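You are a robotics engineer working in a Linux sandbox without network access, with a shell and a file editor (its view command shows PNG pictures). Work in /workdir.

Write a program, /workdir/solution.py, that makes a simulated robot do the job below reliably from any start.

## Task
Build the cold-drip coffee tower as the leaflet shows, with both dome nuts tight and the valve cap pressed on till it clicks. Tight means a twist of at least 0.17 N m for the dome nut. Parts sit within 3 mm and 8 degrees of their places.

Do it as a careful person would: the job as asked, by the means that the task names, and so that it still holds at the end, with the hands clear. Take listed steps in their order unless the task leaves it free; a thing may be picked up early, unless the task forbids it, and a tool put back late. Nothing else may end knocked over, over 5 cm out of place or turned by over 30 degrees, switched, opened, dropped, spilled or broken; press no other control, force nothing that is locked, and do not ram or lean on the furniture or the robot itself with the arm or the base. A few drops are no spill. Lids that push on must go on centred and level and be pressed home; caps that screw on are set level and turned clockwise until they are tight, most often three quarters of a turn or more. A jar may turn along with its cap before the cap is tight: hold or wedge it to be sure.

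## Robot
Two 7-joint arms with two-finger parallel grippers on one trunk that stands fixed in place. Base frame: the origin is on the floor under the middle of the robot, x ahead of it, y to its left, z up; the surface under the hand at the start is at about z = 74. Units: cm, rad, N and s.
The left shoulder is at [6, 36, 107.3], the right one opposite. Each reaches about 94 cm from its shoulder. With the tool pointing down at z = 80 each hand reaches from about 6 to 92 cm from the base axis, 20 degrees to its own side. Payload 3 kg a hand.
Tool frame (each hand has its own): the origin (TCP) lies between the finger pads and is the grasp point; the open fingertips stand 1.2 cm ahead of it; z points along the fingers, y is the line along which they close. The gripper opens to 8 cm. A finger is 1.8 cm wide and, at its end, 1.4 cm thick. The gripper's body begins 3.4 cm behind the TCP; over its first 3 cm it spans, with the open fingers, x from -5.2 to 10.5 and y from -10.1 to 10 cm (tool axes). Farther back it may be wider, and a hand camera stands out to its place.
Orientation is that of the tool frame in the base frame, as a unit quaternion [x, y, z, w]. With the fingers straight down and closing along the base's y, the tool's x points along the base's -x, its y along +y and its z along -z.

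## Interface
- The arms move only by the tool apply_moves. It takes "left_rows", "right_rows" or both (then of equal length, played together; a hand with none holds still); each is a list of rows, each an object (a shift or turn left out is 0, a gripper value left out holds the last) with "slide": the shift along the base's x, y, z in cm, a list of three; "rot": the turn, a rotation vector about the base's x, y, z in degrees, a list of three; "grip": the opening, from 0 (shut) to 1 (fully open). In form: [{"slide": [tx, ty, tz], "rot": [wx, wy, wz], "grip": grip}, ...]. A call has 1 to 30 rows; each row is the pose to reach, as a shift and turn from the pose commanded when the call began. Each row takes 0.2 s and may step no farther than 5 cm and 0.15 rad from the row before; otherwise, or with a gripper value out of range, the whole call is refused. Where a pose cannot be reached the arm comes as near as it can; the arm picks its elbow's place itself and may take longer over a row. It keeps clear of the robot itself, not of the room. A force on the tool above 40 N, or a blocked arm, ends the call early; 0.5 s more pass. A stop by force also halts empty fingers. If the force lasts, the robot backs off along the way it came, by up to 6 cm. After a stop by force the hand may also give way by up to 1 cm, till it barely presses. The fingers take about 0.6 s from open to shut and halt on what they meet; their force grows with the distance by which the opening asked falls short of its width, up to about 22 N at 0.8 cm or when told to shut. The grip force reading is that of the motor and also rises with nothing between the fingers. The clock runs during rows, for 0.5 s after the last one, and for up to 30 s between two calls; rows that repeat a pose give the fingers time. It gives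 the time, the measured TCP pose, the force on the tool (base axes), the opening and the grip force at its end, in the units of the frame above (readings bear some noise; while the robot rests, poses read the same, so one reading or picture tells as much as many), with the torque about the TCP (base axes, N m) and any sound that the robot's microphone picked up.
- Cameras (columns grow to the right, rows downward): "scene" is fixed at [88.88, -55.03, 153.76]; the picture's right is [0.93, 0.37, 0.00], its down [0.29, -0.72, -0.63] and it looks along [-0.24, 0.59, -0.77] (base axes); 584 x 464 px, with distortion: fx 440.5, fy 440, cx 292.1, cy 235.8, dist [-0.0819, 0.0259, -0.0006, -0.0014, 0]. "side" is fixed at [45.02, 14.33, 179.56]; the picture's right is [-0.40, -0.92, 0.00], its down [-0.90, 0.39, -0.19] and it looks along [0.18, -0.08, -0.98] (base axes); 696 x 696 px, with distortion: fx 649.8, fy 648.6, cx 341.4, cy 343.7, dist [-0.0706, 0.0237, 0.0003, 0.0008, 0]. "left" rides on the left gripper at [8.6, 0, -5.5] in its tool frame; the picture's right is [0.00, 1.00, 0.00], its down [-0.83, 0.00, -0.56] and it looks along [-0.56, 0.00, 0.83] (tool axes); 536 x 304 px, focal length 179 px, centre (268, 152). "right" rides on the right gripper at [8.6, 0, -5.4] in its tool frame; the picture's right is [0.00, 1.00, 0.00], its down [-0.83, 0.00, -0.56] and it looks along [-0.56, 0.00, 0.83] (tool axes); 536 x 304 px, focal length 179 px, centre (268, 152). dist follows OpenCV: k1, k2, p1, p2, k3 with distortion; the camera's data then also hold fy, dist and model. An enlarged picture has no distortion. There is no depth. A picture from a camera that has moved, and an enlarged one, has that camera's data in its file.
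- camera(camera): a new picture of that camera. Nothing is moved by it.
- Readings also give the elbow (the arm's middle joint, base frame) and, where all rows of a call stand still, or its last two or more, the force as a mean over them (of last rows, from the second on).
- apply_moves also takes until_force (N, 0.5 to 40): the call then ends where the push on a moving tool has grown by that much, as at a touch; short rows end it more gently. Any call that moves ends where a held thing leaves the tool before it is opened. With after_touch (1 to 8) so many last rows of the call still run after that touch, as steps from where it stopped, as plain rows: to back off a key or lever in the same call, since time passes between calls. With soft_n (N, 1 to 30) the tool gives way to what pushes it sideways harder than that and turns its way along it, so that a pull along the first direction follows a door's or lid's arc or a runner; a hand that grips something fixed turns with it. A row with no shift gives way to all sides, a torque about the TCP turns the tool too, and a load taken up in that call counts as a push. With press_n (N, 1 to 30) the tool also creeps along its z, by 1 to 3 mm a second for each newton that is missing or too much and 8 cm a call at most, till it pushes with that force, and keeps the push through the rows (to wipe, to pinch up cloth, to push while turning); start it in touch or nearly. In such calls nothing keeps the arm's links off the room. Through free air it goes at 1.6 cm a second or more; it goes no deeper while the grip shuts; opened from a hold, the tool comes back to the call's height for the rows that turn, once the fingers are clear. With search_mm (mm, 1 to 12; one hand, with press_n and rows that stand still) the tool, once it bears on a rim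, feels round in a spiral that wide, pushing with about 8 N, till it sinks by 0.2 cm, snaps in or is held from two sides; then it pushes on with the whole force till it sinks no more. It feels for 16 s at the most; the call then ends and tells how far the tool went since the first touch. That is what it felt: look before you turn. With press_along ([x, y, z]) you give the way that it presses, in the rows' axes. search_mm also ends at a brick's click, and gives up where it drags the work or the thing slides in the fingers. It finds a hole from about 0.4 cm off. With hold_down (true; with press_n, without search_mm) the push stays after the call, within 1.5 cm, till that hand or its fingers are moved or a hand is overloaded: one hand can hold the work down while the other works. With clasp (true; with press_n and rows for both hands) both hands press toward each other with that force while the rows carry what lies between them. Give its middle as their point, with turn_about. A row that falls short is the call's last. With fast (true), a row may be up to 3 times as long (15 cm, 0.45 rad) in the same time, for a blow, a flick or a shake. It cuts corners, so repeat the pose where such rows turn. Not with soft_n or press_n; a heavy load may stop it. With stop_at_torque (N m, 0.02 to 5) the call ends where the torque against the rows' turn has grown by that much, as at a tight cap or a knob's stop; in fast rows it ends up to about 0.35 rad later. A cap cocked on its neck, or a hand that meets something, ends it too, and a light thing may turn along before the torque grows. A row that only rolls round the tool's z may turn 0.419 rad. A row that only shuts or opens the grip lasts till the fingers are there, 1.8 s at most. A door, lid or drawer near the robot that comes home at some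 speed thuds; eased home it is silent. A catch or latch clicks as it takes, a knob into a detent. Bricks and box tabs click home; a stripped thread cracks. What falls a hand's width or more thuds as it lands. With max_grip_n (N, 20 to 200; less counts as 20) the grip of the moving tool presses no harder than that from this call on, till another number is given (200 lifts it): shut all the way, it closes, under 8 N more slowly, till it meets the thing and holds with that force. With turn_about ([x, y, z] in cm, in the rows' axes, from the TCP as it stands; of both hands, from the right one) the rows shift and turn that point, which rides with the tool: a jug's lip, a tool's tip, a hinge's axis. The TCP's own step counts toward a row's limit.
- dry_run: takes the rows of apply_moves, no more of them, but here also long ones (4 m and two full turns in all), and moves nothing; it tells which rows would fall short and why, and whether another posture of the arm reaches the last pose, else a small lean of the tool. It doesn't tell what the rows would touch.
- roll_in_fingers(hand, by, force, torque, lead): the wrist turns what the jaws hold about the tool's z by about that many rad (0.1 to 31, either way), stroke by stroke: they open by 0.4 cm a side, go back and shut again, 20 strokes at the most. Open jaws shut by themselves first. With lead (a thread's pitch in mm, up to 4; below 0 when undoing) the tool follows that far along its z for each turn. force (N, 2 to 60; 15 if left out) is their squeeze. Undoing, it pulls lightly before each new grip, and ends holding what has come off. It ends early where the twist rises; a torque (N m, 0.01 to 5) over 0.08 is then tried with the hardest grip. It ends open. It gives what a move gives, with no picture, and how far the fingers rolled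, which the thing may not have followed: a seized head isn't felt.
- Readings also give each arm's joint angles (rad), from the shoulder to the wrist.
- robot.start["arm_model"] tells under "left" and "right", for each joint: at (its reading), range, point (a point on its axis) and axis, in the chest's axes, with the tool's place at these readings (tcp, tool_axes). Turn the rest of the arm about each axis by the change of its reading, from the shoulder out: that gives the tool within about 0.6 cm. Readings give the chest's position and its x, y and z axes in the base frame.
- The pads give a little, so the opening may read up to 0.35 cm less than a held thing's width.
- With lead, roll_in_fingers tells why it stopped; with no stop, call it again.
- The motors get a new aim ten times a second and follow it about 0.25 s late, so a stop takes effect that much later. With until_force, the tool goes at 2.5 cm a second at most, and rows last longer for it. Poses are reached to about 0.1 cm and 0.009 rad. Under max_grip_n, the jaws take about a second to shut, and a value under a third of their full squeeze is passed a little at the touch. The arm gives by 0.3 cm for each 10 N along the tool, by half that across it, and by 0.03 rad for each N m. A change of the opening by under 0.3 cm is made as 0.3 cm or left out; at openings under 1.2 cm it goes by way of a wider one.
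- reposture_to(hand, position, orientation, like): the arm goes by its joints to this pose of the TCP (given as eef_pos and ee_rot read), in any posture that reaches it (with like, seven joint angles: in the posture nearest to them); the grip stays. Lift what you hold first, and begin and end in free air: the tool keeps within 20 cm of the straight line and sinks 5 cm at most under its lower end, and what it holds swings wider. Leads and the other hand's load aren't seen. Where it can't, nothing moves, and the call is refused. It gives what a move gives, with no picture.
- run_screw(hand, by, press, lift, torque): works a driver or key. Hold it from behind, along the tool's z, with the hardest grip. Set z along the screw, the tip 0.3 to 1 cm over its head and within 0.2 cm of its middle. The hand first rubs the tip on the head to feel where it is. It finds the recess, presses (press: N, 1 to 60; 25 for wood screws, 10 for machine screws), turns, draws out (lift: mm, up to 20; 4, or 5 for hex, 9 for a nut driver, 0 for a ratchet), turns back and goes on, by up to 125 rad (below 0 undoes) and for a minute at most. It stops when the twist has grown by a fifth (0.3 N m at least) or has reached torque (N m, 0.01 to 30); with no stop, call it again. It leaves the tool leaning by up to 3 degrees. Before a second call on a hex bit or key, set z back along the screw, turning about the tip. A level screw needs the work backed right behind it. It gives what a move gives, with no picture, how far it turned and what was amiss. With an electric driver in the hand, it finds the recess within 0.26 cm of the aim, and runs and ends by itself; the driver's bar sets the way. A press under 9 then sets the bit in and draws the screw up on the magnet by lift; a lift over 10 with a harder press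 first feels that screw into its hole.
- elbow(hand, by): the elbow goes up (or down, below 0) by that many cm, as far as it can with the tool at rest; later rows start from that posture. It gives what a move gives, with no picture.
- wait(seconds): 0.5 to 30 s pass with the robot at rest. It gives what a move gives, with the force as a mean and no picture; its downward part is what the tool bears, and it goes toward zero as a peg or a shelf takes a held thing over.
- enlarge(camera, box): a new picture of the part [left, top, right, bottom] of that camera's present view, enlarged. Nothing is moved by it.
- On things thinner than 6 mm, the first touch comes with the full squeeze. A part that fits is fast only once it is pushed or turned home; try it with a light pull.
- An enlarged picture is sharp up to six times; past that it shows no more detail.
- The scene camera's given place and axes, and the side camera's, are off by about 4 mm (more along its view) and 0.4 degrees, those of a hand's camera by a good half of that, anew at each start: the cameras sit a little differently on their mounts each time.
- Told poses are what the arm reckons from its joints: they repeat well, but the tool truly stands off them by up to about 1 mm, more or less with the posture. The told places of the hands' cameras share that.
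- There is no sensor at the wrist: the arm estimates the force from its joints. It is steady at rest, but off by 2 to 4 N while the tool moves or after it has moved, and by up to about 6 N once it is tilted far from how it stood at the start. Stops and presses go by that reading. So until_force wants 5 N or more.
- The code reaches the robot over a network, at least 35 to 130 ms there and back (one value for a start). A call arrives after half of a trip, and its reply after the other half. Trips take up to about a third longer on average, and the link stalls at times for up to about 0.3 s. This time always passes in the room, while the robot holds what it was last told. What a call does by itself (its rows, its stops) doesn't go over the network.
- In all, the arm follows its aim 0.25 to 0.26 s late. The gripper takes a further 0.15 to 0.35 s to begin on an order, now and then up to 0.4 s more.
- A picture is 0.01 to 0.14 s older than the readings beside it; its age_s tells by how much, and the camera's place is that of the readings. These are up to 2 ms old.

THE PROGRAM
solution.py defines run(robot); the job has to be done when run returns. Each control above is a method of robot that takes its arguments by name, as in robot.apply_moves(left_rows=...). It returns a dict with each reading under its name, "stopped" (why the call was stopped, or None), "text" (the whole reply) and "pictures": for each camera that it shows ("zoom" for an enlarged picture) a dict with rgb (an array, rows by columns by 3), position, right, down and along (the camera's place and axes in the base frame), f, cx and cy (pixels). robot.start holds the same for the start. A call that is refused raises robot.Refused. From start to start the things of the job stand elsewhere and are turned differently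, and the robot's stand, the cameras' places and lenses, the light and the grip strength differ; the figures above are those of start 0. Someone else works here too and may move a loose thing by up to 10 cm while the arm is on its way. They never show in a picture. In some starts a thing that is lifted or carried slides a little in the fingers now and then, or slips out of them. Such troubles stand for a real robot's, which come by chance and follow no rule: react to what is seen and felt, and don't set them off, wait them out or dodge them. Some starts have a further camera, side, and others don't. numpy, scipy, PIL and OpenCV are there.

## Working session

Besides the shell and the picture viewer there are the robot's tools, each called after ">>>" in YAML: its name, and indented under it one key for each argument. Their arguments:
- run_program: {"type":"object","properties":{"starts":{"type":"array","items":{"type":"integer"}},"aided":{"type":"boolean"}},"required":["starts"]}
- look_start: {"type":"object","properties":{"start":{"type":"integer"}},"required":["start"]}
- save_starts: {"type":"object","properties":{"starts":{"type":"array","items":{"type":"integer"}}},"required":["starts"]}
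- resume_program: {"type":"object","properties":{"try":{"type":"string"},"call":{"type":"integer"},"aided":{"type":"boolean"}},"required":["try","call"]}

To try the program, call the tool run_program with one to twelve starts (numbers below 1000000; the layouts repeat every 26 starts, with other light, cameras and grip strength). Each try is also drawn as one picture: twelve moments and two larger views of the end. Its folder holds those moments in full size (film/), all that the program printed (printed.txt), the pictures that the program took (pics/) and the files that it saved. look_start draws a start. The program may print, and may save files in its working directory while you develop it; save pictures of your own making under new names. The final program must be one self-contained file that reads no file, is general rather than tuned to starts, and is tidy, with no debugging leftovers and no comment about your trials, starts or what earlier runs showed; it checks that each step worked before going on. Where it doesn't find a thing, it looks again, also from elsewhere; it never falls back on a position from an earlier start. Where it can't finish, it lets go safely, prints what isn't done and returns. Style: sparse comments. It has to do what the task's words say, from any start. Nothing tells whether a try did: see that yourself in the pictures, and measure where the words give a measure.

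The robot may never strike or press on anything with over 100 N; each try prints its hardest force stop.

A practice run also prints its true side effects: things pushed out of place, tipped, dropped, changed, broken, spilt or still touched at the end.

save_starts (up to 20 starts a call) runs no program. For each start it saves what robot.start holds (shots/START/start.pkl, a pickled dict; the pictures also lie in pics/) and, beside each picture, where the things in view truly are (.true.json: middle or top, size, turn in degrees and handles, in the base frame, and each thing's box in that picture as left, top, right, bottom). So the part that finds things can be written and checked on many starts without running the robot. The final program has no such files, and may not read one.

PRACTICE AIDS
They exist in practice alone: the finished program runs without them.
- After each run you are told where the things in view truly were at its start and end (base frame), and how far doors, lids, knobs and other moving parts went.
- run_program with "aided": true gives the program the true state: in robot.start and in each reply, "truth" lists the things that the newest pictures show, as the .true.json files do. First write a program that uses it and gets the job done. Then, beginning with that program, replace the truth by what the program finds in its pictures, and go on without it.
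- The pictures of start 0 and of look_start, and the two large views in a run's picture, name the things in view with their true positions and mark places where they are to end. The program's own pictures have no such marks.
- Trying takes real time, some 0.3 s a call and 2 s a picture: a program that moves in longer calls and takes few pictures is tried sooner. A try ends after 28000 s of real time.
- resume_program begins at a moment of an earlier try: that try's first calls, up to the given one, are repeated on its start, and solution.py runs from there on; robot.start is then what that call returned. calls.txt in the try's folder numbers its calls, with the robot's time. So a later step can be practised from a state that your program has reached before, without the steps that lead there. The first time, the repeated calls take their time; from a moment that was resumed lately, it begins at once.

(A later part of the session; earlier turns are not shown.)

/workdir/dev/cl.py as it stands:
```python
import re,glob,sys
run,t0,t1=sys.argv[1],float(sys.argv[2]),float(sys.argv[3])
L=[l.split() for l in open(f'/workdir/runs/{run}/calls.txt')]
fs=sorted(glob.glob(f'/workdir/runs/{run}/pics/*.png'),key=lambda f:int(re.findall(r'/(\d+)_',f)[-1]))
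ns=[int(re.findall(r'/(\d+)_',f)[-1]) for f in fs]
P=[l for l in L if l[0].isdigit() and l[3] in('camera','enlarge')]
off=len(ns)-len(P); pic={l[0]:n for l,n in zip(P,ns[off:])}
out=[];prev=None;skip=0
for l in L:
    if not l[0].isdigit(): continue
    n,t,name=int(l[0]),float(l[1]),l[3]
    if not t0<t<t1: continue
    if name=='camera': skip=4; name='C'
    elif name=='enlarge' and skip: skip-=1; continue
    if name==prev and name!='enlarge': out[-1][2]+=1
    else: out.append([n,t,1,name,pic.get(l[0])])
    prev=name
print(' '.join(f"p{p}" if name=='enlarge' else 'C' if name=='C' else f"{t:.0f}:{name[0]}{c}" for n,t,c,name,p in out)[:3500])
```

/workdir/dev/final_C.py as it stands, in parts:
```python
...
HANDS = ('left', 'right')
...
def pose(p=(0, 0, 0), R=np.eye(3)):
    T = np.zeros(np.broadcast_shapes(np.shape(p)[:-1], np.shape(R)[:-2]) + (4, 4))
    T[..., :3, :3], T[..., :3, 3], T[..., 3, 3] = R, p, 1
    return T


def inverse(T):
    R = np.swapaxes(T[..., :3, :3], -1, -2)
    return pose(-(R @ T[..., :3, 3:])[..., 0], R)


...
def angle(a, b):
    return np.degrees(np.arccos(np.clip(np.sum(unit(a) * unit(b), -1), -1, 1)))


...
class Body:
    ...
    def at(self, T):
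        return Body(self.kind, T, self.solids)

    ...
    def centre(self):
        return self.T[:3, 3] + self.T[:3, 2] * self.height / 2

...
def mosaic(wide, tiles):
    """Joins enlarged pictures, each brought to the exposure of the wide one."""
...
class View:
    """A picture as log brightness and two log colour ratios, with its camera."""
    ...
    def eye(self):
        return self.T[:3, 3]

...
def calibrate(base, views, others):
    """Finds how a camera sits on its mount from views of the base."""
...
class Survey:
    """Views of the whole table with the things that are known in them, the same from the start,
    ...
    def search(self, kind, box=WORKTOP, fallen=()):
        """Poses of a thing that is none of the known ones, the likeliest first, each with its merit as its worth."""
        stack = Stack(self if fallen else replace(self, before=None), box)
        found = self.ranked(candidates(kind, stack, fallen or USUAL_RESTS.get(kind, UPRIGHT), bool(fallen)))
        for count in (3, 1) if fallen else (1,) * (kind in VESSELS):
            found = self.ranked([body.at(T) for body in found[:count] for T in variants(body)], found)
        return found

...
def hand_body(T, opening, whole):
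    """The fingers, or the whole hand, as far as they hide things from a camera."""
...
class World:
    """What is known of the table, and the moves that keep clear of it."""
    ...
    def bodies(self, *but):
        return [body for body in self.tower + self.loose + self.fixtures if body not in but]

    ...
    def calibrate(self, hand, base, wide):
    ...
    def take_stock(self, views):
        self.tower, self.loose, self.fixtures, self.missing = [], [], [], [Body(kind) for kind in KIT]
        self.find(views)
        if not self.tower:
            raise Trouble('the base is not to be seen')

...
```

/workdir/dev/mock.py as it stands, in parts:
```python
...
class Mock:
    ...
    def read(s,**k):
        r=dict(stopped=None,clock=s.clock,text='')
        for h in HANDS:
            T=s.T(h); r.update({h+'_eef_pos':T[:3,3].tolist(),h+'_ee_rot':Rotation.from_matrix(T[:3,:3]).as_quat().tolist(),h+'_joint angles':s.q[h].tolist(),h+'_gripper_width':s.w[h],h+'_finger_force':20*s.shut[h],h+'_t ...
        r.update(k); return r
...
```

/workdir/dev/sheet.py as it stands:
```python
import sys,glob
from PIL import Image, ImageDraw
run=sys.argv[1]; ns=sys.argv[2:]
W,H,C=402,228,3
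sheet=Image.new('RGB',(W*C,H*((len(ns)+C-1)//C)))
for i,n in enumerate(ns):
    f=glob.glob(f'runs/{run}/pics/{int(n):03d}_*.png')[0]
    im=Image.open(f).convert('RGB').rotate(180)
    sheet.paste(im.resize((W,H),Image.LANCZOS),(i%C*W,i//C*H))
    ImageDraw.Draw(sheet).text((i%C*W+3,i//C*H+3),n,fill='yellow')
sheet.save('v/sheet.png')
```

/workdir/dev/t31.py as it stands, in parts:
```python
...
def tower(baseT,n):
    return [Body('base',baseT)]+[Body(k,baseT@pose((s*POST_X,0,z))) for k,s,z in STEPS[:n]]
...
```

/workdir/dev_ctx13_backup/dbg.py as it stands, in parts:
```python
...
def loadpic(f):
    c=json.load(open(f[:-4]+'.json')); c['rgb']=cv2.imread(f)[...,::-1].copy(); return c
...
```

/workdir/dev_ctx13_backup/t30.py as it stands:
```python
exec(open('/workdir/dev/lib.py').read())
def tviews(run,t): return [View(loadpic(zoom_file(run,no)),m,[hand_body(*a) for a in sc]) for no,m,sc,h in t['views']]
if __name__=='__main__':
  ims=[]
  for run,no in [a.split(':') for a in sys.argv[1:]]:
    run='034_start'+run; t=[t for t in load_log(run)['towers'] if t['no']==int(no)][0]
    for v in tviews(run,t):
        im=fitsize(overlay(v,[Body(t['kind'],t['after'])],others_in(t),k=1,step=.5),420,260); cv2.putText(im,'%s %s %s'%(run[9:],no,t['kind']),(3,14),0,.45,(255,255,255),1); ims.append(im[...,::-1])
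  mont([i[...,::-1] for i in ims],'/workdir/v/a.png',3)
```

```bash
cd /workdir && python3 dev/sheet.py 042_start284 952 953 1014 1015 946 947; python3 dev/cl.py 042_start284 1800 2300 | tr ' ' '\n' | grep p | tr '\n' ' '; cat dev/p3_view.py
```

```text
p1426 p1427 p1430 p1431 p1585 p1586 p1738 p1739 p1741 p1742 p1896 p1898 

# ---------------------------------------------------------------- pictures

def sample(image, uv):
    flat = np.ascontiguousarray(uv, np.float32).reshape(-1, 2)
    rows = np.vstack([flat, np.zeros((1024 - len(flat) % 1024, 2), np.float32)]).reshape(-1, 1024, 2)
    values = cv2.remap(image, rows, None, cv2.INTER_LINEAR)
    return values.reshape((-1,) + image.shape[2:])[:len(flat)].reshape(uv.shape[:-1] + image.shape[2:])


def blur(image, sigma):
    return cv2.GaussianBlur(image, (0, 0), sigma)


def mosaic(wide, tiles):
    """Joins enlarged pictures, each brought to the exposure of the wide one."""
    (h, w), k = tiles[0]['rgb'].shape[:2], wide['f'] / tiles[0]['f']
    cx, cy = (max(tile[c] for tile in tiles) for c in ('cx', 'cy'))
    corners = [(round(cx - tile['cx']), round(cy - tile['cy'])) for tile in tiles]
    rgb = np.zeros((max(v for _, v in corners) + h, max(u for u, _ in corners) + w, 3), np.float32)
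    for tile, (u, v) in zip(tiles, corners):
        to_wide = np.array([[k, 0, wide['cx'] - k * tile['cx']], [0, k, wide['cy'] - k * tile['cy']]])
        same = cv2.warpAffine(wide['rgb'], to_wide, (w, h), flags=cv2.WARP_INVERSE_MAP | cv2.INTER_LINEAR)
        rgb[v:v + h, u:u + w] = tile['rgb'] * np.median((same + 1.0) / (tile['rgb'] + 1.0), (0, 1))
    return dict(tiles[0], rgb=rgb, cx=cx, cy=cy)


# Mean and spread of each material's colour, against that of the wooden table.
TONES = {
    'table': ((-0.08, 0.01, 0.0), (0.22, 0.07, 0.09)),
    'white': ((0.1, -0.3, 0.55), (0.45, 0.15, 0.18)),
    'grain': ((-0.15, -0.19, 0.38), (0.25, 0.09, 0.12)),
    'glass': ((-0.22, -0.2, 0.38), (0.2, 0.12, 0.2)),
    'black': ((-0.9, -0.28, 0.58), (0.35, 0.15, 0.25)),
    'dark': ((-0.95, 0.2, 0.15), (0.4, 0.18, 0.3)),
    'oak': ((-0.45, 0.2, 0.0), (0.3, 0.1, 0.13)),
    'brass': ((-0.4, 0.26, -0.85), (0.4, 0.2, 0.35)),
    'green': ((-0.65, -0.42, 0.2), (0.3, 0.14, 0.17)),
    'blue': ((-0.6, -0.62, 1.1), (0.3, 0.22, 0.3)),
    'red': ((-0.75, 0.45, 0.1), (0.35, 0.25, 0.35)),
}
WOOD = np.array([0.56, -0.83], np.float32)
LEVELS = np.float32(4096)


def likeness(image, mean, spread):
    return np.exp(np.square(image - np.float32(mean)) @ (-0.5 / np.square(np.float32(spread))))


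class View:
    """A picture as log brightness and two log colour ratios, with its camera."""

    def __init__(self, picture, mount=np.eye(4), screens=()):
        red, green, blue = np.moveaxis(np.log(picture['rgb'].astype(np.float32) + 16), 2, 0)
        self.image = np.int16(LEVELS * np.dstack([green, 2 * (red - green), 2 * (blue - green)]))
        self.told = pose(picture['position'], np.array([picture[k] for k in ('right', 'down', 'along')]).T)
        self.T = self.told @ mount
        self.f, self.centre = picture['f'], np.array([picture['cx'], picture['cy']]) - 0.5
        self.size = np.array(self.image.shape[1::-1])
        self.screens, self.slack, self.cache = screens, np.zeros((0, 6)), {}

    @property
    def eye(self):
        return self.T[:3, 3]

    def project(self, points):
        local = (points - self.eye) @ self.T[:3, :3]
        return self.centre + self.f * local[..., :2] / np.maximum(local[..., 2:], 1e-3)

    def shows(self, uv, margin=3):
        return np.all((uv > margin) & (uv < self.size - 1 - margin), -1)

    def scale(self, point):
        return self.f / max((point - self.eye) @ self.T[:3, 2], 1e-3)

    def smooth(self, sigma):
        if sigma not in self.cache:
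            self.cache[sigma] = blur(self.image, sigma)
        return self.cache[sigma]

    def tone(self, name):
        """How much each pixel looks like that material rather than like the table, from 0 to 255."""
        if name not in self.cache:
            small = cv2.resize(self.image, None, fx=1 / 8, fy=1 / 8, interpolation=cv2.INTER_AREA) / LEVELS
            weight = likeness(small[..., 1:], WOOD, (0.12, 0.12))[..., None] + 1e-6
            table = overall = np.sum(small * weight, (0, 1)) / weight.sum()
            for _ in range(4):
                weight = likeness(small - table, (0.1, 0, 0), (0.3, 0.09, 0.12))[..., None]
                table = (blur(small * weight, self.f / 70) + 0.03 * overall) / (
                    blur(weight, self.f / 70)[..., None] + 0.03)
            even = blur(self.image, 1.4) / LEVELS - cv2.resize(table, tuple(self.size))
            rival = likeness(even, *TONES['table']) + 0.06
            for tone, colour in TONES.items():
                like = likeness(even, *colour)
                self.cache[tone] = np.uint8(255 * like / (like + rival))
        return self.cache[name]

    def cover(self, bodies):
        """For each pixel, the height of the topmost of these bodies there."""
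        heights = np.zeros(self.size[::-1], np.float32)
        hulls = [(body.hull(replace(s, z0=z, z1=min(z + 3.5, s.z1)), grow=0.1), body)
                 for body in [*bodies, *self.screens] for s in body.solids for z in np.arange(s.z0, s.z1, 3.5)]
        for points, body in sorted(hulls, key=lambda pair: pair[0][:, 2].max()):
            if ((points - self.eye) @ self.T[:3, 2]).min() > 1:
                outline = cv2.convexHull(np.round(self.project(points)).astype(np.int32))
                cv2.fillConvexPoly(heights, outline, 0.0 if body.kind == 'leaflet' else points[:, 2].max())
        return heights

    def edges(self, body, others, step):
        """The body's edges that this picture shows, with their pixels and normals in the picture."""
        points, out, tone, outline = body.edges(self.eye, step)
        uv = self.project(points)
        keep = self.shows(uv)
        for other, grow in [(o, -0.04) for o in others] + [(o, 0.15) for o in self.screens]:
            keep &= ~other.hides(self.eye, points, grow)
        along = np.cross(out, unit(points - self.eye))
        tangent = unit(self.project(points + 0.01 * along) - uv)
        normal = tangent[:, ::-1] * (1, -1)
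        normal *= np.sign(np.sum(normal * (self.project(points + 0.01 * out) - uv), 1, keepdims=True))
        return points[keep], uv[keep], normal[keep], tone[keep], outline[keep]

    def slopes(self, uv, normal, reach, sigma):
        """Strength of the colour change along each normal, pixel by pixel."""
        steps = np.arange(-reach - 1, reach + 2)
        line = uv[:, None] + steps[:, None] * normal[:, None]
        side = 1.5 * normal[:, None, ::-1] * (1, -1)
        values = sum(sample(self.smooth(sigma), np.clip(line + k * side, 0, self.size - 1)) / (3 * LEVELS)
                     for k in (-1, 0, 1))
        return np.linalg.norm(values[:, 2:] - values[:, :-2], axis=2) * sigma


def nearest_edges(slopes, guess, width):
    """Per line: where the most telling edge near the guess lies, and how far to trust it."""
    reach = slopes.shape[1] // 2
    steps = np.arange(1 - reach, reach)
    left, middle, right = slopes[:, :-2], slopes[:, 1:-1], slopes[:, 2:]
    strength = middle ** 2 / (middle ** 2 + 0.09 ** 2) * ((middle >= left) & (middle > right))
    where = steps + 0.5 * (left - right) / np.minimum(left - 2 * middle + right, -1e-6)
    trust = strength * np.exp(-0.5 * ((where - guess[:, None]) / width[:, None]) ** 2)
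    best = np.arange(len(slopes)), np.argmax(trust * (1 + middle), 1)
    return where[best], trust[best]


def pixel_rates(view, points, normal, motions):
    """How far edge points move along their normals for each motion (turn, shift about the origin)."""
    moved = points[None] + 1e-3 * (np.cross(motions[:, None, :3], points[None]) + motions[:, None, 3:])
    return 1e3 * np.sum((view.project(moved) - view.project(points)) * normal, 2).T


def motions_at(point, turns=(), shifts=()):
    """Small motions, each one standard deviation long: turns in degrees about the point, and shifts."""
    return np.array([np.r_[np.radians(w), np.cross(point, np.radians(w))] for w in turns]
                    + [np.r_[0, 0, 0, d] for d in shifts])


def moved_by(T, motion):
    steps = 8
    step = pose(motion[3:] / steps + np.cross(motion[:3], motion[3:]) / (2 * steps ** 2),
                Rotation.from_rotvec(motion[:3] / steps).as_matrix())
    return np.linalg.matrix_power(step, steps) @ T


def solve_edges(rates, slopes, scale, start, reach):
    """Robust fit of the motions to the edges; the motions count in standard deviations."""
    step = np.zeros(rates.shape[1])
    for width in np.geomspace(reach, 0.035, 7):
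        width = np.maximum(width * scale, 0.8)
        where, trust = nearest_edges(slopes, rates @ step, width)
        weight = trust / np.maximum(0.12 * scale, 1.5 * width) ** 2
        normal = rates.T @ (rates * weight[:, None]) + np.eye(len(step))
        step = np.linalg.solve(normal, rates.T @ (weight * where) - start)
    return step, trust


def fit(body, views, others, motions, reach=0.25):
    """Moves the body till its edges lie on those in the pictures. Gives the share of them that does."""
    views = [copy(view) for view in views]
    slack = np.vstack([np.zeros((0, 6))] + [view.slack for view in views])
    total, share = np.zeros(len(motions) + len(slack)), 0.0
    for reach in (reach, min(reach, 0.12)):
        rows = []
        for view in views:
            scale = view.scale(body.centre)
            points, uv, normal, _, _ = view.edges(body, others, 0.2)
            if len(points):
                rates = pixel_rates(view, points, normal, np.vstack([motions, slack * view.slack.any()]))
                rows.append((rates, view.slopes(uv, normal, 30, 1.4 if scale > 25 else 0.9), np.full(len(uv), scale)))
        if not rows:
            return 0.0
        step, trust = solve_edges(*(np.concatenate(part) for part in zip(*rows)), total, reach)
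        total, share = total + step, trust.mean()
        body.T = moved_by(body.T, step[:len(motions)] @ motions)
        for view in views:
            view.T = moved_by(view.T, -step[len(motions):] @ slack * view.slack.any())
    return share


def best_fit(body, guesses, views, others, motions, reach, handicaps=0.06):
    """Fits the body from where it is thought to be and from other poses, which have to do better."""
    tries = [body.at(T) for T in [body.T] + guesses]
    shares = np.array([fit(seen, views, others, motions, reach) for seen in tries])
    best = np.argmax(shares - np.r_[0, np.broadcast_to(handicaps, len(guesses))])
    body.T = tries[best].T
    return shares[best]


def calibrate(base, views, others):
    """Finds how a camera sits on its mount from views of the base."""
    mount, total = np.eye(4), np.zeros(9)
    own = motions_at(np.zeros(3), 0.1 * np.eye(3), 0.08 * np.eye(3))
    motions = motions_at(base.centre, [Z], [0.6 * X, 0.6 * Y])
    for reach in (0.5, 0.25, 0.1):
        rows = []
        for view in views:
            view.T, scale = view.told @ mount, view.scale(base.centre)
            points, uv, normal, _, _ = view.edges(base, others, 0.3)
            turns, shifts = own[:, :3] @ view.T[:3, :3].T, own[:, 3:] @ view.T[:3, :3].T
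            both = np.vstack([motions, -np.c_[turns, shifts + np.cross(view.eye, turns)]])
            rows.append((pixel_rates(view, points, normal, both), view.slopes(uv, normal, 30, 0.9),
                         np.full(len(points), scale)))
        step, trust = solve_edges(*(np.concatenate(part) for part in zip(*rows)), total, reach)
        total += step
        base.T, mount = moved_by(base.T, step[:3] @ motions), mount @ moved_by(np.eye(4), step[3:] @ own)
    return mount, trust.mean()
```

View /workdir/v/sheet.png

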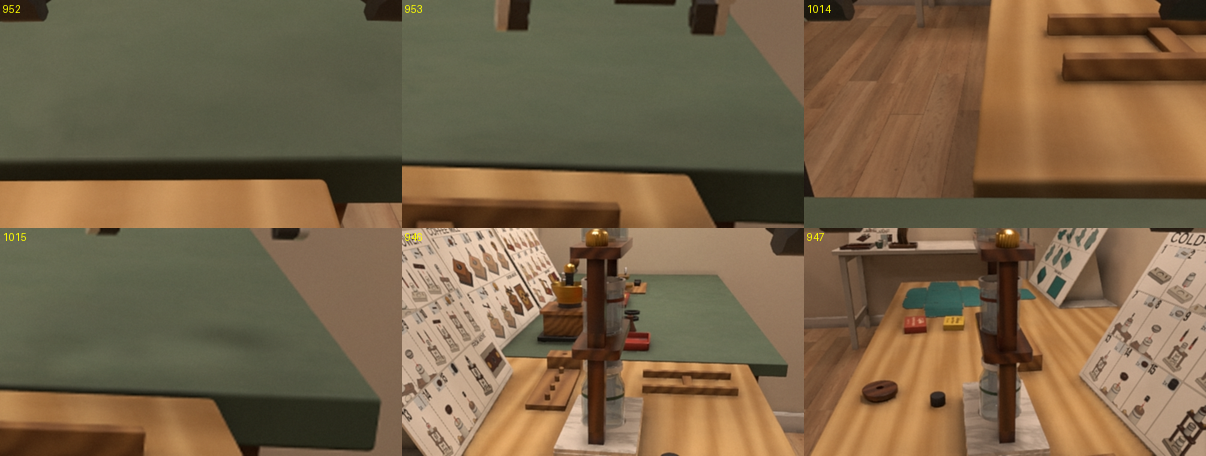

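```bash
cd /workdir && cat dev/lib.py | head -60; for f in t31 t32 t33 t34 t35; do echo "== $f"; head -c 1500 dev/$f.py; done; python3 dev/cl.py 042_start284 0 130
```

```text
import glob
for _f in sorted(glob.glob('/workdir/dev/p[0-9]_*.py'))+['/workdir/dev/dbg.py']: exec(compile(open(_f).read(),_f,'exec'))
np.set_printoptions(precision=2,suppress=True,linewidth=170)
== t31
import sys
sys.path.insert(0,'/workdir/dev')
from t30 import *
run='039_start214'
camT=pose((8.6,0,-5.5),np.array([[0,1,0],[-0.829,0,-0.5595],[-0.5595,0,0.829]]).T)
def tower(baseT,n):
    return [Body('base',baseT)]+[Body(k,baseT@pose((s*POST_X,0,z))) for k,s,z in STEPS[:n]]
baseT=pose((73.4,-2.7,74),spin(Z,57))
ims=[]
for n,o,w in ((577,None,3.6),(590,578,2.3),(673,None,3.6),(818,674,2.3),(900,None,3.6),(1053,None,3.6),(1064,1054,2.3),(895,None,8),(896,None,8)):
    p=pic(run,n); v=View(p); tool=v.T@inverse(camT)
    sc=[hand_body(tool,w,False)]
    if o: sc.append(hand_body(backed(View(pic(run,o)).T@inverse(camT),-4),2,True))
    v.screens=sc
    tw=tower(baseT,11); base=tw[0]
    ne=len(v.edges(base,tw[1:],0.3)[0])
    s=fit(base,[v],tw[1:],motions_at(base.centre,[0.7*Z],[0.2*X,0.2*Y]),0.5)
    print(n,'edges',ne,'share',round(s,2),(base.T[:3,3]-baseT[:3,3]).round(2),round(yaw_of(base.T)-57,1),'post',(carry(base.T,(POST_X,0,0))-carry(baseT,(POST_X,0,0))).round(2),'tool',tool[:3,3].round(1),tool[:3,2].round(2))
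    ims.append(cv2.resize(draw(p,v,[(base,tw[1:])],'',1),(402,228)))
Image.fromarray(np.vstack([np.hstack(ims[i:i+3]) for i in (0,3,6)])).save('/workdir/v/a.png')
== t32
import re,glob,sys,collections
D=collections.defaultdict(list)
for f in sorted(sum((glob.glob('/workdir/runs/%s_*/printed.txt'%r) for r in ('024','025','026','027','028','029','030','031','032','033','034','035','036','037')),[])):
    step=None
    L=open(f).read().split('\n')
    for i,l in enumerate(L):
        m=re.search(r'STEP (\d+) (\w+)',l)
        if m: step=m[2]
        m=re.search(r'feel 8 met (\w+) left \[(.*?)\]',l)
        if m and step in('nut','cap'):
            z=float(m[2].split()[2])-0.8
            nxt=' '.join(L[i+1:i+30])
            tag=('R' if 'round moved' in L[i+1]+L[i+2] else '')+('!' if 'TROUBLE' in ' '.join(L[i+1:i+8]) else '')+('' if m[1]=='True' else 'F')
            D[step].append((round(z,2),tag,f.split('/')[3][:3]+'/'+f.split('start')[1].split('/')[0]))
for k,v in D.items():
    v.sort(); print(k,len(v),' '.join(f'{z}{t}' for z,t,_ in v)); print([x for x in v if x[1] or x[0]>0.8 or x[0]<0.3])
== t33
# replay nut aims from aided logs, with a wrong belief of the tower
exec(open('/workdir/dev/lib.py').read())
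rng=np.random.default_rng(0); R=[]
for run in sys.argv[1:]:
  for d in sorted(glob.glob(f'/workdir/runs/{run}_start*/log.pkl')):
    L=pickle.load(open(d,'rb')); dn=os.path.dirname(d)
    files=sorted(glob.glob(dn+'/pics/*.png'),key=lambda f:int(os.path.basename(f).split('_')[0]))
    P=[l.split()[0] for l in open(dn+'/calls.txt') if l.split()[0].isdigit() and l.split()[3] in('camera','enlarge')]
    pic=dict(zip(map(int,P),files[len(files)-len(P):]))
    for f in L['fits']:
        kinds=[k for k,_ in f['others']]
        if f['kind']!='upper post' or f['by']!='track' or kinds[-1]!='nut' or np.linalg.norm(f['others'][-1][1][:3,3]-carry(f['after'],12*Z))>4: continue
        views=[View(loadpic(pic[no]),m,[hand_body(*a) for a in sc]) for no,m,sc,h in f['views']]
        if len(views)>1: views[1].slack=motions_at(views[1].eye,shifts=[.15*X,.15*Y,.03*Z])
        tr=[t for t in f['truth'] if t['name']=='upper post']
        if not tr: continue
        true=min((np.array(t['centre'][:2]) for t in tr),key=lambda c:np.linalg.norm(c-f['after'][:2,3]))
        if np.linalg.norm(true-f['after'][:2,3])>2: continue
        out=[]
        for off in (0,.7):
            a=rng.uniform(0,7); sh=off*np.array([np.cos(a),np.sin(a),0])
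            B=Builder.__new__(Builder); B.held={}; B.fixtures=[]
            O=[Body(k,shifted(T,sh)) for k,T in f['others']]; post=Body('upper post',shift== t34
# replay track_base from aided logs
exec(open('/workdir/dev/lib.py').read())
R=[]
for run in sys.argv[1:]:
  for d in sorted(glob.glob(f'/workdir/runs/{run}_start*/log.pkl')):
    L=pickle.load(open(d,'rb')); dn=os.path.dirname(d)
    files=sorted(glob.glob(dn+'/pics/*.png'),key=lambda f:int(os.path.basename(f).split('_')[0]))
    P=[l.split()[0] for l in open(dn+'/calls.txt') if l.split()[0].isdigit() and l.split()[3] in('camera','enlarge')]
    pic=dict(zip(map(int,P),files[len(files)-len(P):]))
    for f in L['fits']:
        if f['by']!='track_base': continue
        view=[View(loadpic(pic[no]),m,[hand_body(*a) for a in sc]) for no,m,sc,h in f['views']][0]
        tr=[t for t in f['truth'] if t['name']=='tower base']
        if not tr: continue
        true=np.array(tr[0]['centre'][:2])
        B=Builder.__new__(Builder); B.held={}; B.fixtures=[]; B.tower=[Body('base',f['before'])]; B.loose=[Body(k,T) for k,T in f['others']]
        B.rig=type('R',(),dict(sees=lambda *a:True,look=lambda *a:view))()
        try: B.track_base('left'); tro=0
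        except Trouble: tro=1
        old=f['after'] if f['share']>.3 else f['before']
        e=[np.linalg.norm(T[:2,3]-true) for T in (f['before'],old,B.tower[0].T)]
        R.append(e)
        if tro or e[2]>e[1]+.12 or e[1]>e[2]+.15: print(dn[-12:],f['no'],np.array(e),'share %.2f'%f['share'],'TROUBLE'*tro)
R=np.array(R); print(len(R),'before old new'); print(np.median(R,0),np.quantile(R,.9,0),np.quantile(R,.99,0),R.max(0))
== t35
exec(open('/workdir/dev/lib.py').read())
run='039_start218'
def pic(n): return loadpic(glob.glob(f'/workdir/runs/{run}/pics/{n:03d}_*.png')[0])
camT=pose((8.6,0,-5.5),np.array([[0,1,0],[-0.829,0,-0.5595],[-0.5595,0,0.829]]).T)
baseT=pose((63.45,-3.1,74),spin(Z,21.6))
tw=[Body('base',baseT)]+[Body(k,baseT@pose((s*POST_X,0,z))) for k,s,z in STEPS[:10]]
for ns in ((763,765,768),):
    views=[]
    for n in ns:
        v=View(pic(n)); v.screens=[hand_body(v.T@inverse(camT),8,False)]; views.append(v)
    place=Body('shelf',baseT@pose((0,0,25.0))); t=time.time()
    b=Survey(views,tw).lodged(place)
    print(ns,'worth %.2f'%b.worth,b.centre,'tilt',angle(b.T[:3,2],Z),'yaw',yaw_of(b.T),time.time()-t, is_borne(b,tw))
    cv2.imwrite('/workdir/v/a.png',np.hstack([fitsize(overlay(v,[b],tw,1),400,230)[::-1,::-1] for v in views])[...,::-1])
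pickle.dump((b.T,baseT),open('/workdir/v/lodged.pkl','wb'))
C 2:a2 C 8:a1 C 11:a1 C 15:a1 C 20:a2 23:r1 24:a1 25:r1 60:a1 p58 66:a1 p61 71:a1 p64 72:a1 p66 76:a1 p69 80:a1 p71 84:a1 85:r1 p75 90:a1 p78 95:a1 p81 101:a1 p84 103:a1 p86 107:a1 p89 112:a1 p91 116:a1 117:r1 p95
```

```bash
cd /workdir && cat dev/t30.py | head -30; grep -n "def " dev/dbg.py; cat > dev/t37.py <<'E'
# replay the first survey of a clean run
exec(open('/workdir/dev/lib.py').read())
camT=pose((8.6,0,-5.5),np.array([[0,1,0],[-0.829,0,-0.5595],[-0.5595,0,0.829]]).T)
def load_run(run):
    dn='/workdir/runs/'+run
    files=sorted(glob.glob(dn+'/pics/*.png'),key=lambda f:int(os.path.basename(f).split('_')[0]))
    C=[l.split() for l in open(dn+'/calls.txt') if l.split()[0].isdigit() and l.split()[3] in('camera','enlarge')]
    return list(zip(C,files[len(files)-len(C):]))
def view_of(p,mount=np.eye(4)):
    v=View(p,mount); v.screens=[hand_body(v.told@inverse(camT),8,False)]; return v
def surveys(run):
    R=load_run(run); I=[i for i,(c,f) in enumerate(R) if c[3]=='camera'][2:]
    return R,[I[k:k+8] for k in range(0,len(I),8)]
def pano(R,I):
    V={'left':[],'right':[]}
    for n,i in enumerate(I): V[HANDS[n%2]].append(view_of(mosaic(loadpic(R[i][1]),[loadpic(R[i+k][1]) for k in (1,2,3,4)])))
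    return V
def first(run):
    R,S=surveys(run); V=pano(R,S[0]); views=V['left']+V['right']
    W=World.__new__(World); W.before=None; W.phantoms=[]; W.held={}
    W.take_stock(views); mounts={}
    for k,h in enumerate(HANDS):
        close=[view_of(loadpic(f)) for c,f in R[S[0][-1]+5+7*k:][:7]]
        m,q=calibrate(W.tower[0].at(W.tower[0].T),close+V[h],W.bodies(W.tower[0])); mounts[h]=m
        for v in V[h]: v.T=v.told@m
    W.take_stock(views)
    return R,S,W,views,mounts
if __name__=='__main__':
    R,S,W,views,mounts=first(sys.argv[1])
    for b in W.bodies(): print(b.kind,b.centre.round(1),'%.2f'%b.worth,int(angle(b.T[:3,2],Z)))
    print('missing',[b.kind for b in W.missing])
    lid=[b for b in W.loose if b.kind=='lid']
    for b in Survey(views,W.bodies(*lid)).search('lid'): print(b.centre.round(1),'%.2f'%b.worth)
    pickle.dump(([(b.kind,b.T) for b in W.bodies()],mounts),open('/workdir/v/w284.pkl','wb'))
E
export OMP_NUM_THREADS=1 OPENBLAS_NUM_THREADS=1; time python3 dev/t37.py 042_start284 2>&1 | tail -40
```

```text
import sys,json,glob,numpy as np
from PIL import Image
sys.path.insert(0,'/workdir/dev')
exec(open('/workdir/dev/final_A.py').read())
def pic(run,n):
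    f=glob.glob(f'/workdir/runs/{run}/pics/{n:03d}_*.png')[0]
    d=json.load(open(f[:-4]+'.json')); d['rgb']=np.array(Image.open(f).convert('RGB')); return d
def draw(p,view,bodies,name,k=2):
    im=cv2.resize(p['rgb'],None,fx=k,fy=k,interpolation=cv2.INTER_CUBIC)
    for b,others in bodies:
        _,uv,_,_,_=view.edges(b,others,0.1)
        for u in uv: cv2.circle(im,tuple(int(round(x)) for x in (u+0.5)*k),1,(0,255,0),-1)
    return im[::-1,::-1]
if __name__=='__main__':
    run='039_start214'; ims=[]
    for n in (591,593,819,821,1065,1067):
        p=pic(run,n); v=View(p)
        # tool from camera
        camT=pose((8.6,0,-5.5),np.array([[0,1,0],[-0.829,0,-0.5595],[-0.5595,0,0.829]]).T)
        tool=v.T@inverse(camT)
        yaw=57
        shelf=Body('shelf',pose((73.4,-2.65,99.0),spin(Z,yaw)))
        s0=fit(shelf,[v],[],motions_at(shelf.centre,[1*Z],[0.4*X,0.4*Y]),0.5)
        post=Body('upper post',pose((77.1,3.1,89.0),spin(Z,yaw)),SHAPES['upper post'][2:])
        s1=fit(post,[v],[shelf],motions_at(post.centre,[],[0.4*X,0.4*Y]),0.5)
        nut=Body('nut',pose(tool[:3,3]-1.62*Z))
        s2=fit(nut,[v],[hand_body(tool,2.3,False)],motions_at(nut.centre,[0.7*tool[:3,1]],[0.3*Z,0.06*X,0.06*Y]),0.35)
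        print(n,'tool',tool[:3,3].round(2),'z axis',tool[:3,2].round(2),'shelf',shelf.T[:3,3].round(2),round(s0,2),'stud',post.T[:2,3].round(2),round(s1,2),'nut',nut.T[:3,3].round(2),round(s2,2),round(angle(nut.T[:3,2],Z),1),'cam dir',v.T[:3,2].round(2))
        ims.append(draw(p,v,[(post,[shelf]),(nut,[]),(shelf,[])],'',1))
    Image.fromarray(np.vstack([np.hstack(ims[i:i+2]) for i in (0,2,4)])).save('/workdir/v/a.png')
4:def load_data(s):
8:def truth(s):
14:def true_body(t):
16:def loadpic(f):
18:def rgb_of(view):
20:def overlay(view,bodies,others=(),k=2,img=None,step=0.25,crop=None):
30:def fitsize(im,w,h):
32:def cal_of(s,D=None,verbose=False,use=range(6)):
45:def survey_views(D,M):
53:def views_of(s):
55:def truth_now(s,D):
61:def ortho(V,z=74.5,res=.25,box=(30,104,-70,62)):
67:def world_of(s):
72:def describe(t,part):
75:def load_log(run): return pickle.load(open('/workdir/runs/%s/log.pkl'%run,'rb'))
76:def view_of(run,f,k=0):
81:def views_in(run,f): return [view_of(f.get('run',run),f,k) for k in range(len(f['views']))]
82:def others_in(f): return [Body(a,T) for a,T in f['others']]
83:def show_fits(run,F,k=1,cols=4,crop=None,which='after',raw=False,size=None,only=None):
91:def best_fits(L):
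98:def zoom_files(run):
102:def zoom_file(run,no): return zoom_files(run)[no]
103:def true_of(truth,body):
107:def run_survey(run):
115:def builder_of(run,step,n=0):
120:def ideal(s,step):
126:def why(B,part,h,n=6):
131:def panoramas(run,first,mounts,screens=None):
141:def drop_groups(runs=None):
146:def before_of(run):
149:def _on_plane(self, uv, z):
base [67.8 -9.4 76. ] 1.10 0
lower post [ 77.9 -21.   81.8] 0.95 0
lower post [ 78.  -25.6  81.8] 0.95 0
upper post [ 78.1 -30.2  81.1] 0.95 0
upper post [ 78.1 -34.8  81.1] 0.95 0
needle [ 78.2 -39.5  79.8] 0.95 0
shelf [ 59.7 -33.1  75.9] 0.96 0
shelf [ 50.7 -33.3  75.9] 0.91 1
tank [62.2  5.8 78.8] 0.97 0
glass [61.5 21.1 78.2] 0.99 0
flask [70.4 31.1 77.8] 0.92 0
lid [ 47.4 -47.9  76.9] 0.80 90
funnel [51.4 28.3 74.8] 1.39 0
sieve [78.6 -5.4 74.7] 1.09 0
filter [48.4 -8.6 76.2] 1.11 0
cap [58.8 -1.7 74.9] 1.15 0
nut [ 57.4 -13.1  74.9] 1.16 0
nut [ 50.  -17.8  74.9] 1.10 0
rack [ 78.1 -30.2  75.7] 0.95 0
leaflet [ 94.  -15.2  86.9] 1.11 60
rest [ 55.1 -33.2  74.7] 0.58 0
holder [74.9 17.  75.7] 0.74 0
missing []
[49.2  2.5 74.8] 0.69
[72.3 38.8 74.8] 0.37
[51.5 41.4 74.8] 0.34
[ 39.7 -45.1  74.8] 0.26
[ 92.4 -31.6  74.8] 0.00
[61.9 21.3 74.8] 0.00
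[62.2  5.8 74.8] 0.00
real	0m50.363s
user	0m49.949s
sys	0m0.346s
```

```bash
cd /workdir; grep -n "def locate" -A95 dev/p4*.py | head -220
```

```text
342:    def locate(self, lost):
343-        """Looks for a thing as things usually lie, where it was last, fallen near there, and fallen anywhere."""
344-        fair, boxes = FAIR_MERIT.get(lost.kind, 0.62), [(WORKTOP, 0.15)]
345-        found = [(body.worth, body) for body in self.search(lost.kind)[:1]]
346-        if lost.T is not None:
347-            poses = [lost.T] + tipped(lost.origin, ((7, 6), (15, 12), (24, 18)) * (lost.height > 10))
348-            found += [(body.worth, body) for body in self.ranked([lost.at(T) for T in poses])]
349-            x, y = lost.centre[:2]
350-            boxes.insert(0, ((x - 18, x + 18, y - 18, y + 18), 0.45))
351-        for box, enough in boxes if lost.kind in GRIPS else ():
352-            if all(body.worth < fair + enough for _, body in found):
353-                found += [(body.worth - 0.1, body) for body in self.search(lost.kind, box, fallen_rests(lost.kind))[:1]]
354-        return max((pair for pair in found if pair[1].worth > fair), key=lambda pair: pair[0], default=(0, None))[1]
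355-
356-
357-def clutter_map(views, known):
358-    """For each cell of the table, the distance to the nearest thing on it that is not known."""
359-    stack, inner = Stack(Survey(views, []), WORKTOP), slice(Stack.MARGIN, -Stack.MARGIN)
360-    cells = np.insert(stack.corner + CELL * np.moveaxis(np.indices(stack.shape), 0, -1), 2, TABLE + 0.5, -1)
361-    marked = (stack.layer('table', TABLE + 0.5) < 0.15) | (np.abs(stack.layer('edge', TABLE + 1.5)) > 0.55)
362-    marked = marked[inner, inner].copy()
363-    for body in known:
364-        if body.kind != 'shelf':
365-            marked &= body.distance(cells) > 1.5 + 0.25 * body.height
366-    marked = cv2.morphologyEx(np.uint8(marked), cv2.MORPH_OPEN, np.ones((2, 2)))
367-    return CELL * cv2.distanceTransform(1 - marked, cv2.DIST_L2, 3)
```

```bash
cd /workdir; cat dev/t37.py; grep -n "def survey" -A75 dev/p8*.py | head -120
```

```text
# replay the first survey of a clean run
exec(open('/workdir/dev/lib.py').read())
camT=pose((8.6,0,-5.5),np.array([[0,1,0],[-0.829,0,-0.5595],[-0.5595,0,0.829]]).T)
def load_run(run):
    dn='/workdir/runs/'+run
    files=sorted(glob.glob(dn+'/pics/*.png'),key=lambda f:int(os.path.basename(f).split('_')[0]))
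    C=[l.split() for l in open(dn+'/calls.txt') if l.split()[0].isdigit() and l.split()[3] in('camera','enlarge')]
    return list(zip(C,files[len(files)-len(C):]))
def view_of(p,mount=np.eye(4)):
    v=View(p,mount); v.screens=[hand_body(v.told@inverse(camT),8,False)]; return v
def surveys(run):
    R=load_run(run); I=[i for i,(c,f) in enumerate(R) if c[3]=='camera'][2:]
    return R,[I[k:k+8] for k in range(0,len(I),8)]
def pano(R,I):
    V={'left':[],'right':[]}
    for n,i in enumerate(I): V[HANDS[n%2]].append(view_of(mosaic(loadpic(R[i][1]),[loadpic(R[i+k][1]) for k in (1,2,3,4)])))
    return V
def first(run):
    R,S=surveys(run); V=pano(R,S[0]); views=V['left']+V['right']
    W=World.__new__(World); W.before=None; W.phantoms=[]; W.held={}
    W.take_stock(views); mounts={}
    for k,h in enumerate(HANDS):
        close=[view_of(loadpic(f)) for c,f in R[S[0][-1]+5+7*k:][:7]]
        m,q=calibrate(W.tower[0].at(W.tower[0].T),close+V[h],W.bodies(W.tower[0])); mounts[h]=m
        for v in V[h]: v.T=v.told@m
    W.take_stock(views)
    return R,S,W,views,mounts
if __name__=='__main__':
    R,S,W,views,mounts=first(sys.argv[1])
    for b in W.bodies(): print(b.kind,b.centre.round(1),'%.2f'%b.worth,int(angle(b.T[:3,2],Z)))
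    print('missing',[b.kind for b in W.missing])
    lid=[b for b in W.loose if b.kind=='lid']
    for b in Survey(views,W.bodies(*lid)).search('lid'): print(b.centre.round(1),'%.2f'%b.worth)
    pickle.dump(([(b.kind,b.T) for b in W.bodies()],mounts),open('/workdir/v/w284.pkl','wb'))
119:    def survey(self, first=0):
120-        """Looks over the table, and again from elsewhere while a part is missing."""
121-        for shift in np.roll(SURVEY_SHIFTS, -first, 0):
122-            by_hand = self.photograph(shift)
123-            views = by_hand['left'] + by_hand['right']
124-            if self.area is None:
125-                self.take_stock(views)
126-                for hand in HANDS:
127-                    self.calibrate(hand, self.tower[0], by_hand[hand])
128-                self.take_stock(views)
129-                feet = np.vstack([body.skin() for body in self.bodies() if body.kind != 'leaflet'])
130-                self.area = cv2.convexHull(np.float32(feet[:, :2]))
131-            else:
132-                self.recheck(views)
133-                self.find(views)
134-            self.clutter = clutter_map(views, self.bodies())
135-            if all(body.kind in ('rest', 'holder', 'leaflet') for body in self.missing):
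136-                self.before = self.before or Survey(views, [body.at(body.T) for body in self.bodies()])
137-                break
138-        for view in self.before.views if self.before else ():
139-            view.cache.clear()
140-
141-    def track_base(self, hand):
142-        """Follows the base with all that stands on it, in the directions in which the camera sees its edges."""
143-        base = self.tower[0]
144-        if self.rig.sees(hand, base.skin()):
145-            # The recess is left out, as the flask's foot looks just like it.
146-            slab = Body('base', base.T, (replace(base.solids[0], holes=()),) + base.solids[1:])
147-            view, others = self.rig.look(hand, base.skin()), self.round_about(base)
148-            edges = np.abs(carry(inverse(base.T), view.edges(slab, others, 0.3)[0]))
149-            shown = np.sum(edges[:, :2] > (slab.solids[0].a - 0.1, slab.solids[0].b - 0.1), 0) > 15
150-            motions = motions_at(base.centre, [0.7 * Z * shown.all()], 0.2 * base.T[:3, :2].T[shown])
151-            share = fit(slab, [view], others, motions, 0.5)
152-            if share > 0.3:
153-                self.move_tower(slab.T)
154-            elif share < 0.2 and len(edges) > 80:
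155-                raise Trouble('the base is no longer where it was')
156-
157-    def move_tower(self, T):
158-        move = T @ inverse(self.tower[0].T)
159-        for body in self.tower:
160-            body.T = move @ body.T
161-
162-    def in_hands(self):
163-        return [part.at(self.rig.tool(hand) @ inverse(hold)) for hand, (part, hold) in self.held.items()]
164-
165-    def track(self, members, views):
166-        """Fits members of the tower, which may lean and turn a little in their seats."""
167-        for body in members:
168-            turns = [] if body.kind == 'base' else [0.8 * X, 0.8 * Y]
169-            turns += [] if body.kind in ROUND else [(1.5 if body.kind == 'upper post' else 0.7) * Z]
170-            seen = body.at(body.T)
171-            motions = motions_at(body.T[:3, 3], turns, [0.1 * X, 0.1 * Y])
172-            guesses = leanings(body) if body is self.tower[-1] else []
173-            if best_fit(seen, guesses, views, self.round_about(body), motions, 0.3) > 0.25:
174-                body.T = seen.T
175-
176-    def track_held(self, hand, views):
177-        """Fits the part in the fingers. It stays square between the pads, but may slide and swing there."""
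178-        (part, hold), tool = self.held[hand], self.rig.tool(hand)
179-        if self.rig.width(hand) < GRIPS[part.kind].width - 0.75:
180-            raise Trouble(f'the {part.kind} has slid down to its narrow end')
181-        across, closing, along = tool[:3, :3].T
182-        down = closing * closing[2] - Z
183-        level, large = np.cross(closing, down), part.radius > 2
184-        motions = motions_at(tool[:3, 3], [(2 if large else 0.7) * closing, 0.25 * across],
185-                             [0.3 * down, 0.06 * across, 0.06 * along])
186-        sunk, side, swing = ((0, 0.6, 1.2, -0.6, 1.9), (0, 0.6, -0.6), (0, 8, -8, 17, -17, 28, -28, 42, -42))
187-        likely = product(sunk[:3], side[:1], swing[:3 if large else 1])
188-        unlikely = product(sunk, side, swing) if large else product(sunk[:2], side[:1], swing)
189-        for slips in (list(likely)[1:], list(unlikely)[1:]):
190-            part.T = tool @ inverse(hold)
191-            guesses = [shifted(turned(part.T, spin(closing, swing), tool[:3, 3]), sunk * down + side * level)
192-                       for sunk, side, swing in slips] + [tool @ inverse(self.grasped)]
193-            handicaps = [0.15 if side or swing else 0.1 for _, side, swing in slips] + [0.01]
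194-            share = best_fit(part, guesses, views, self.bodies(), motions, 0.35, handicaps)
```

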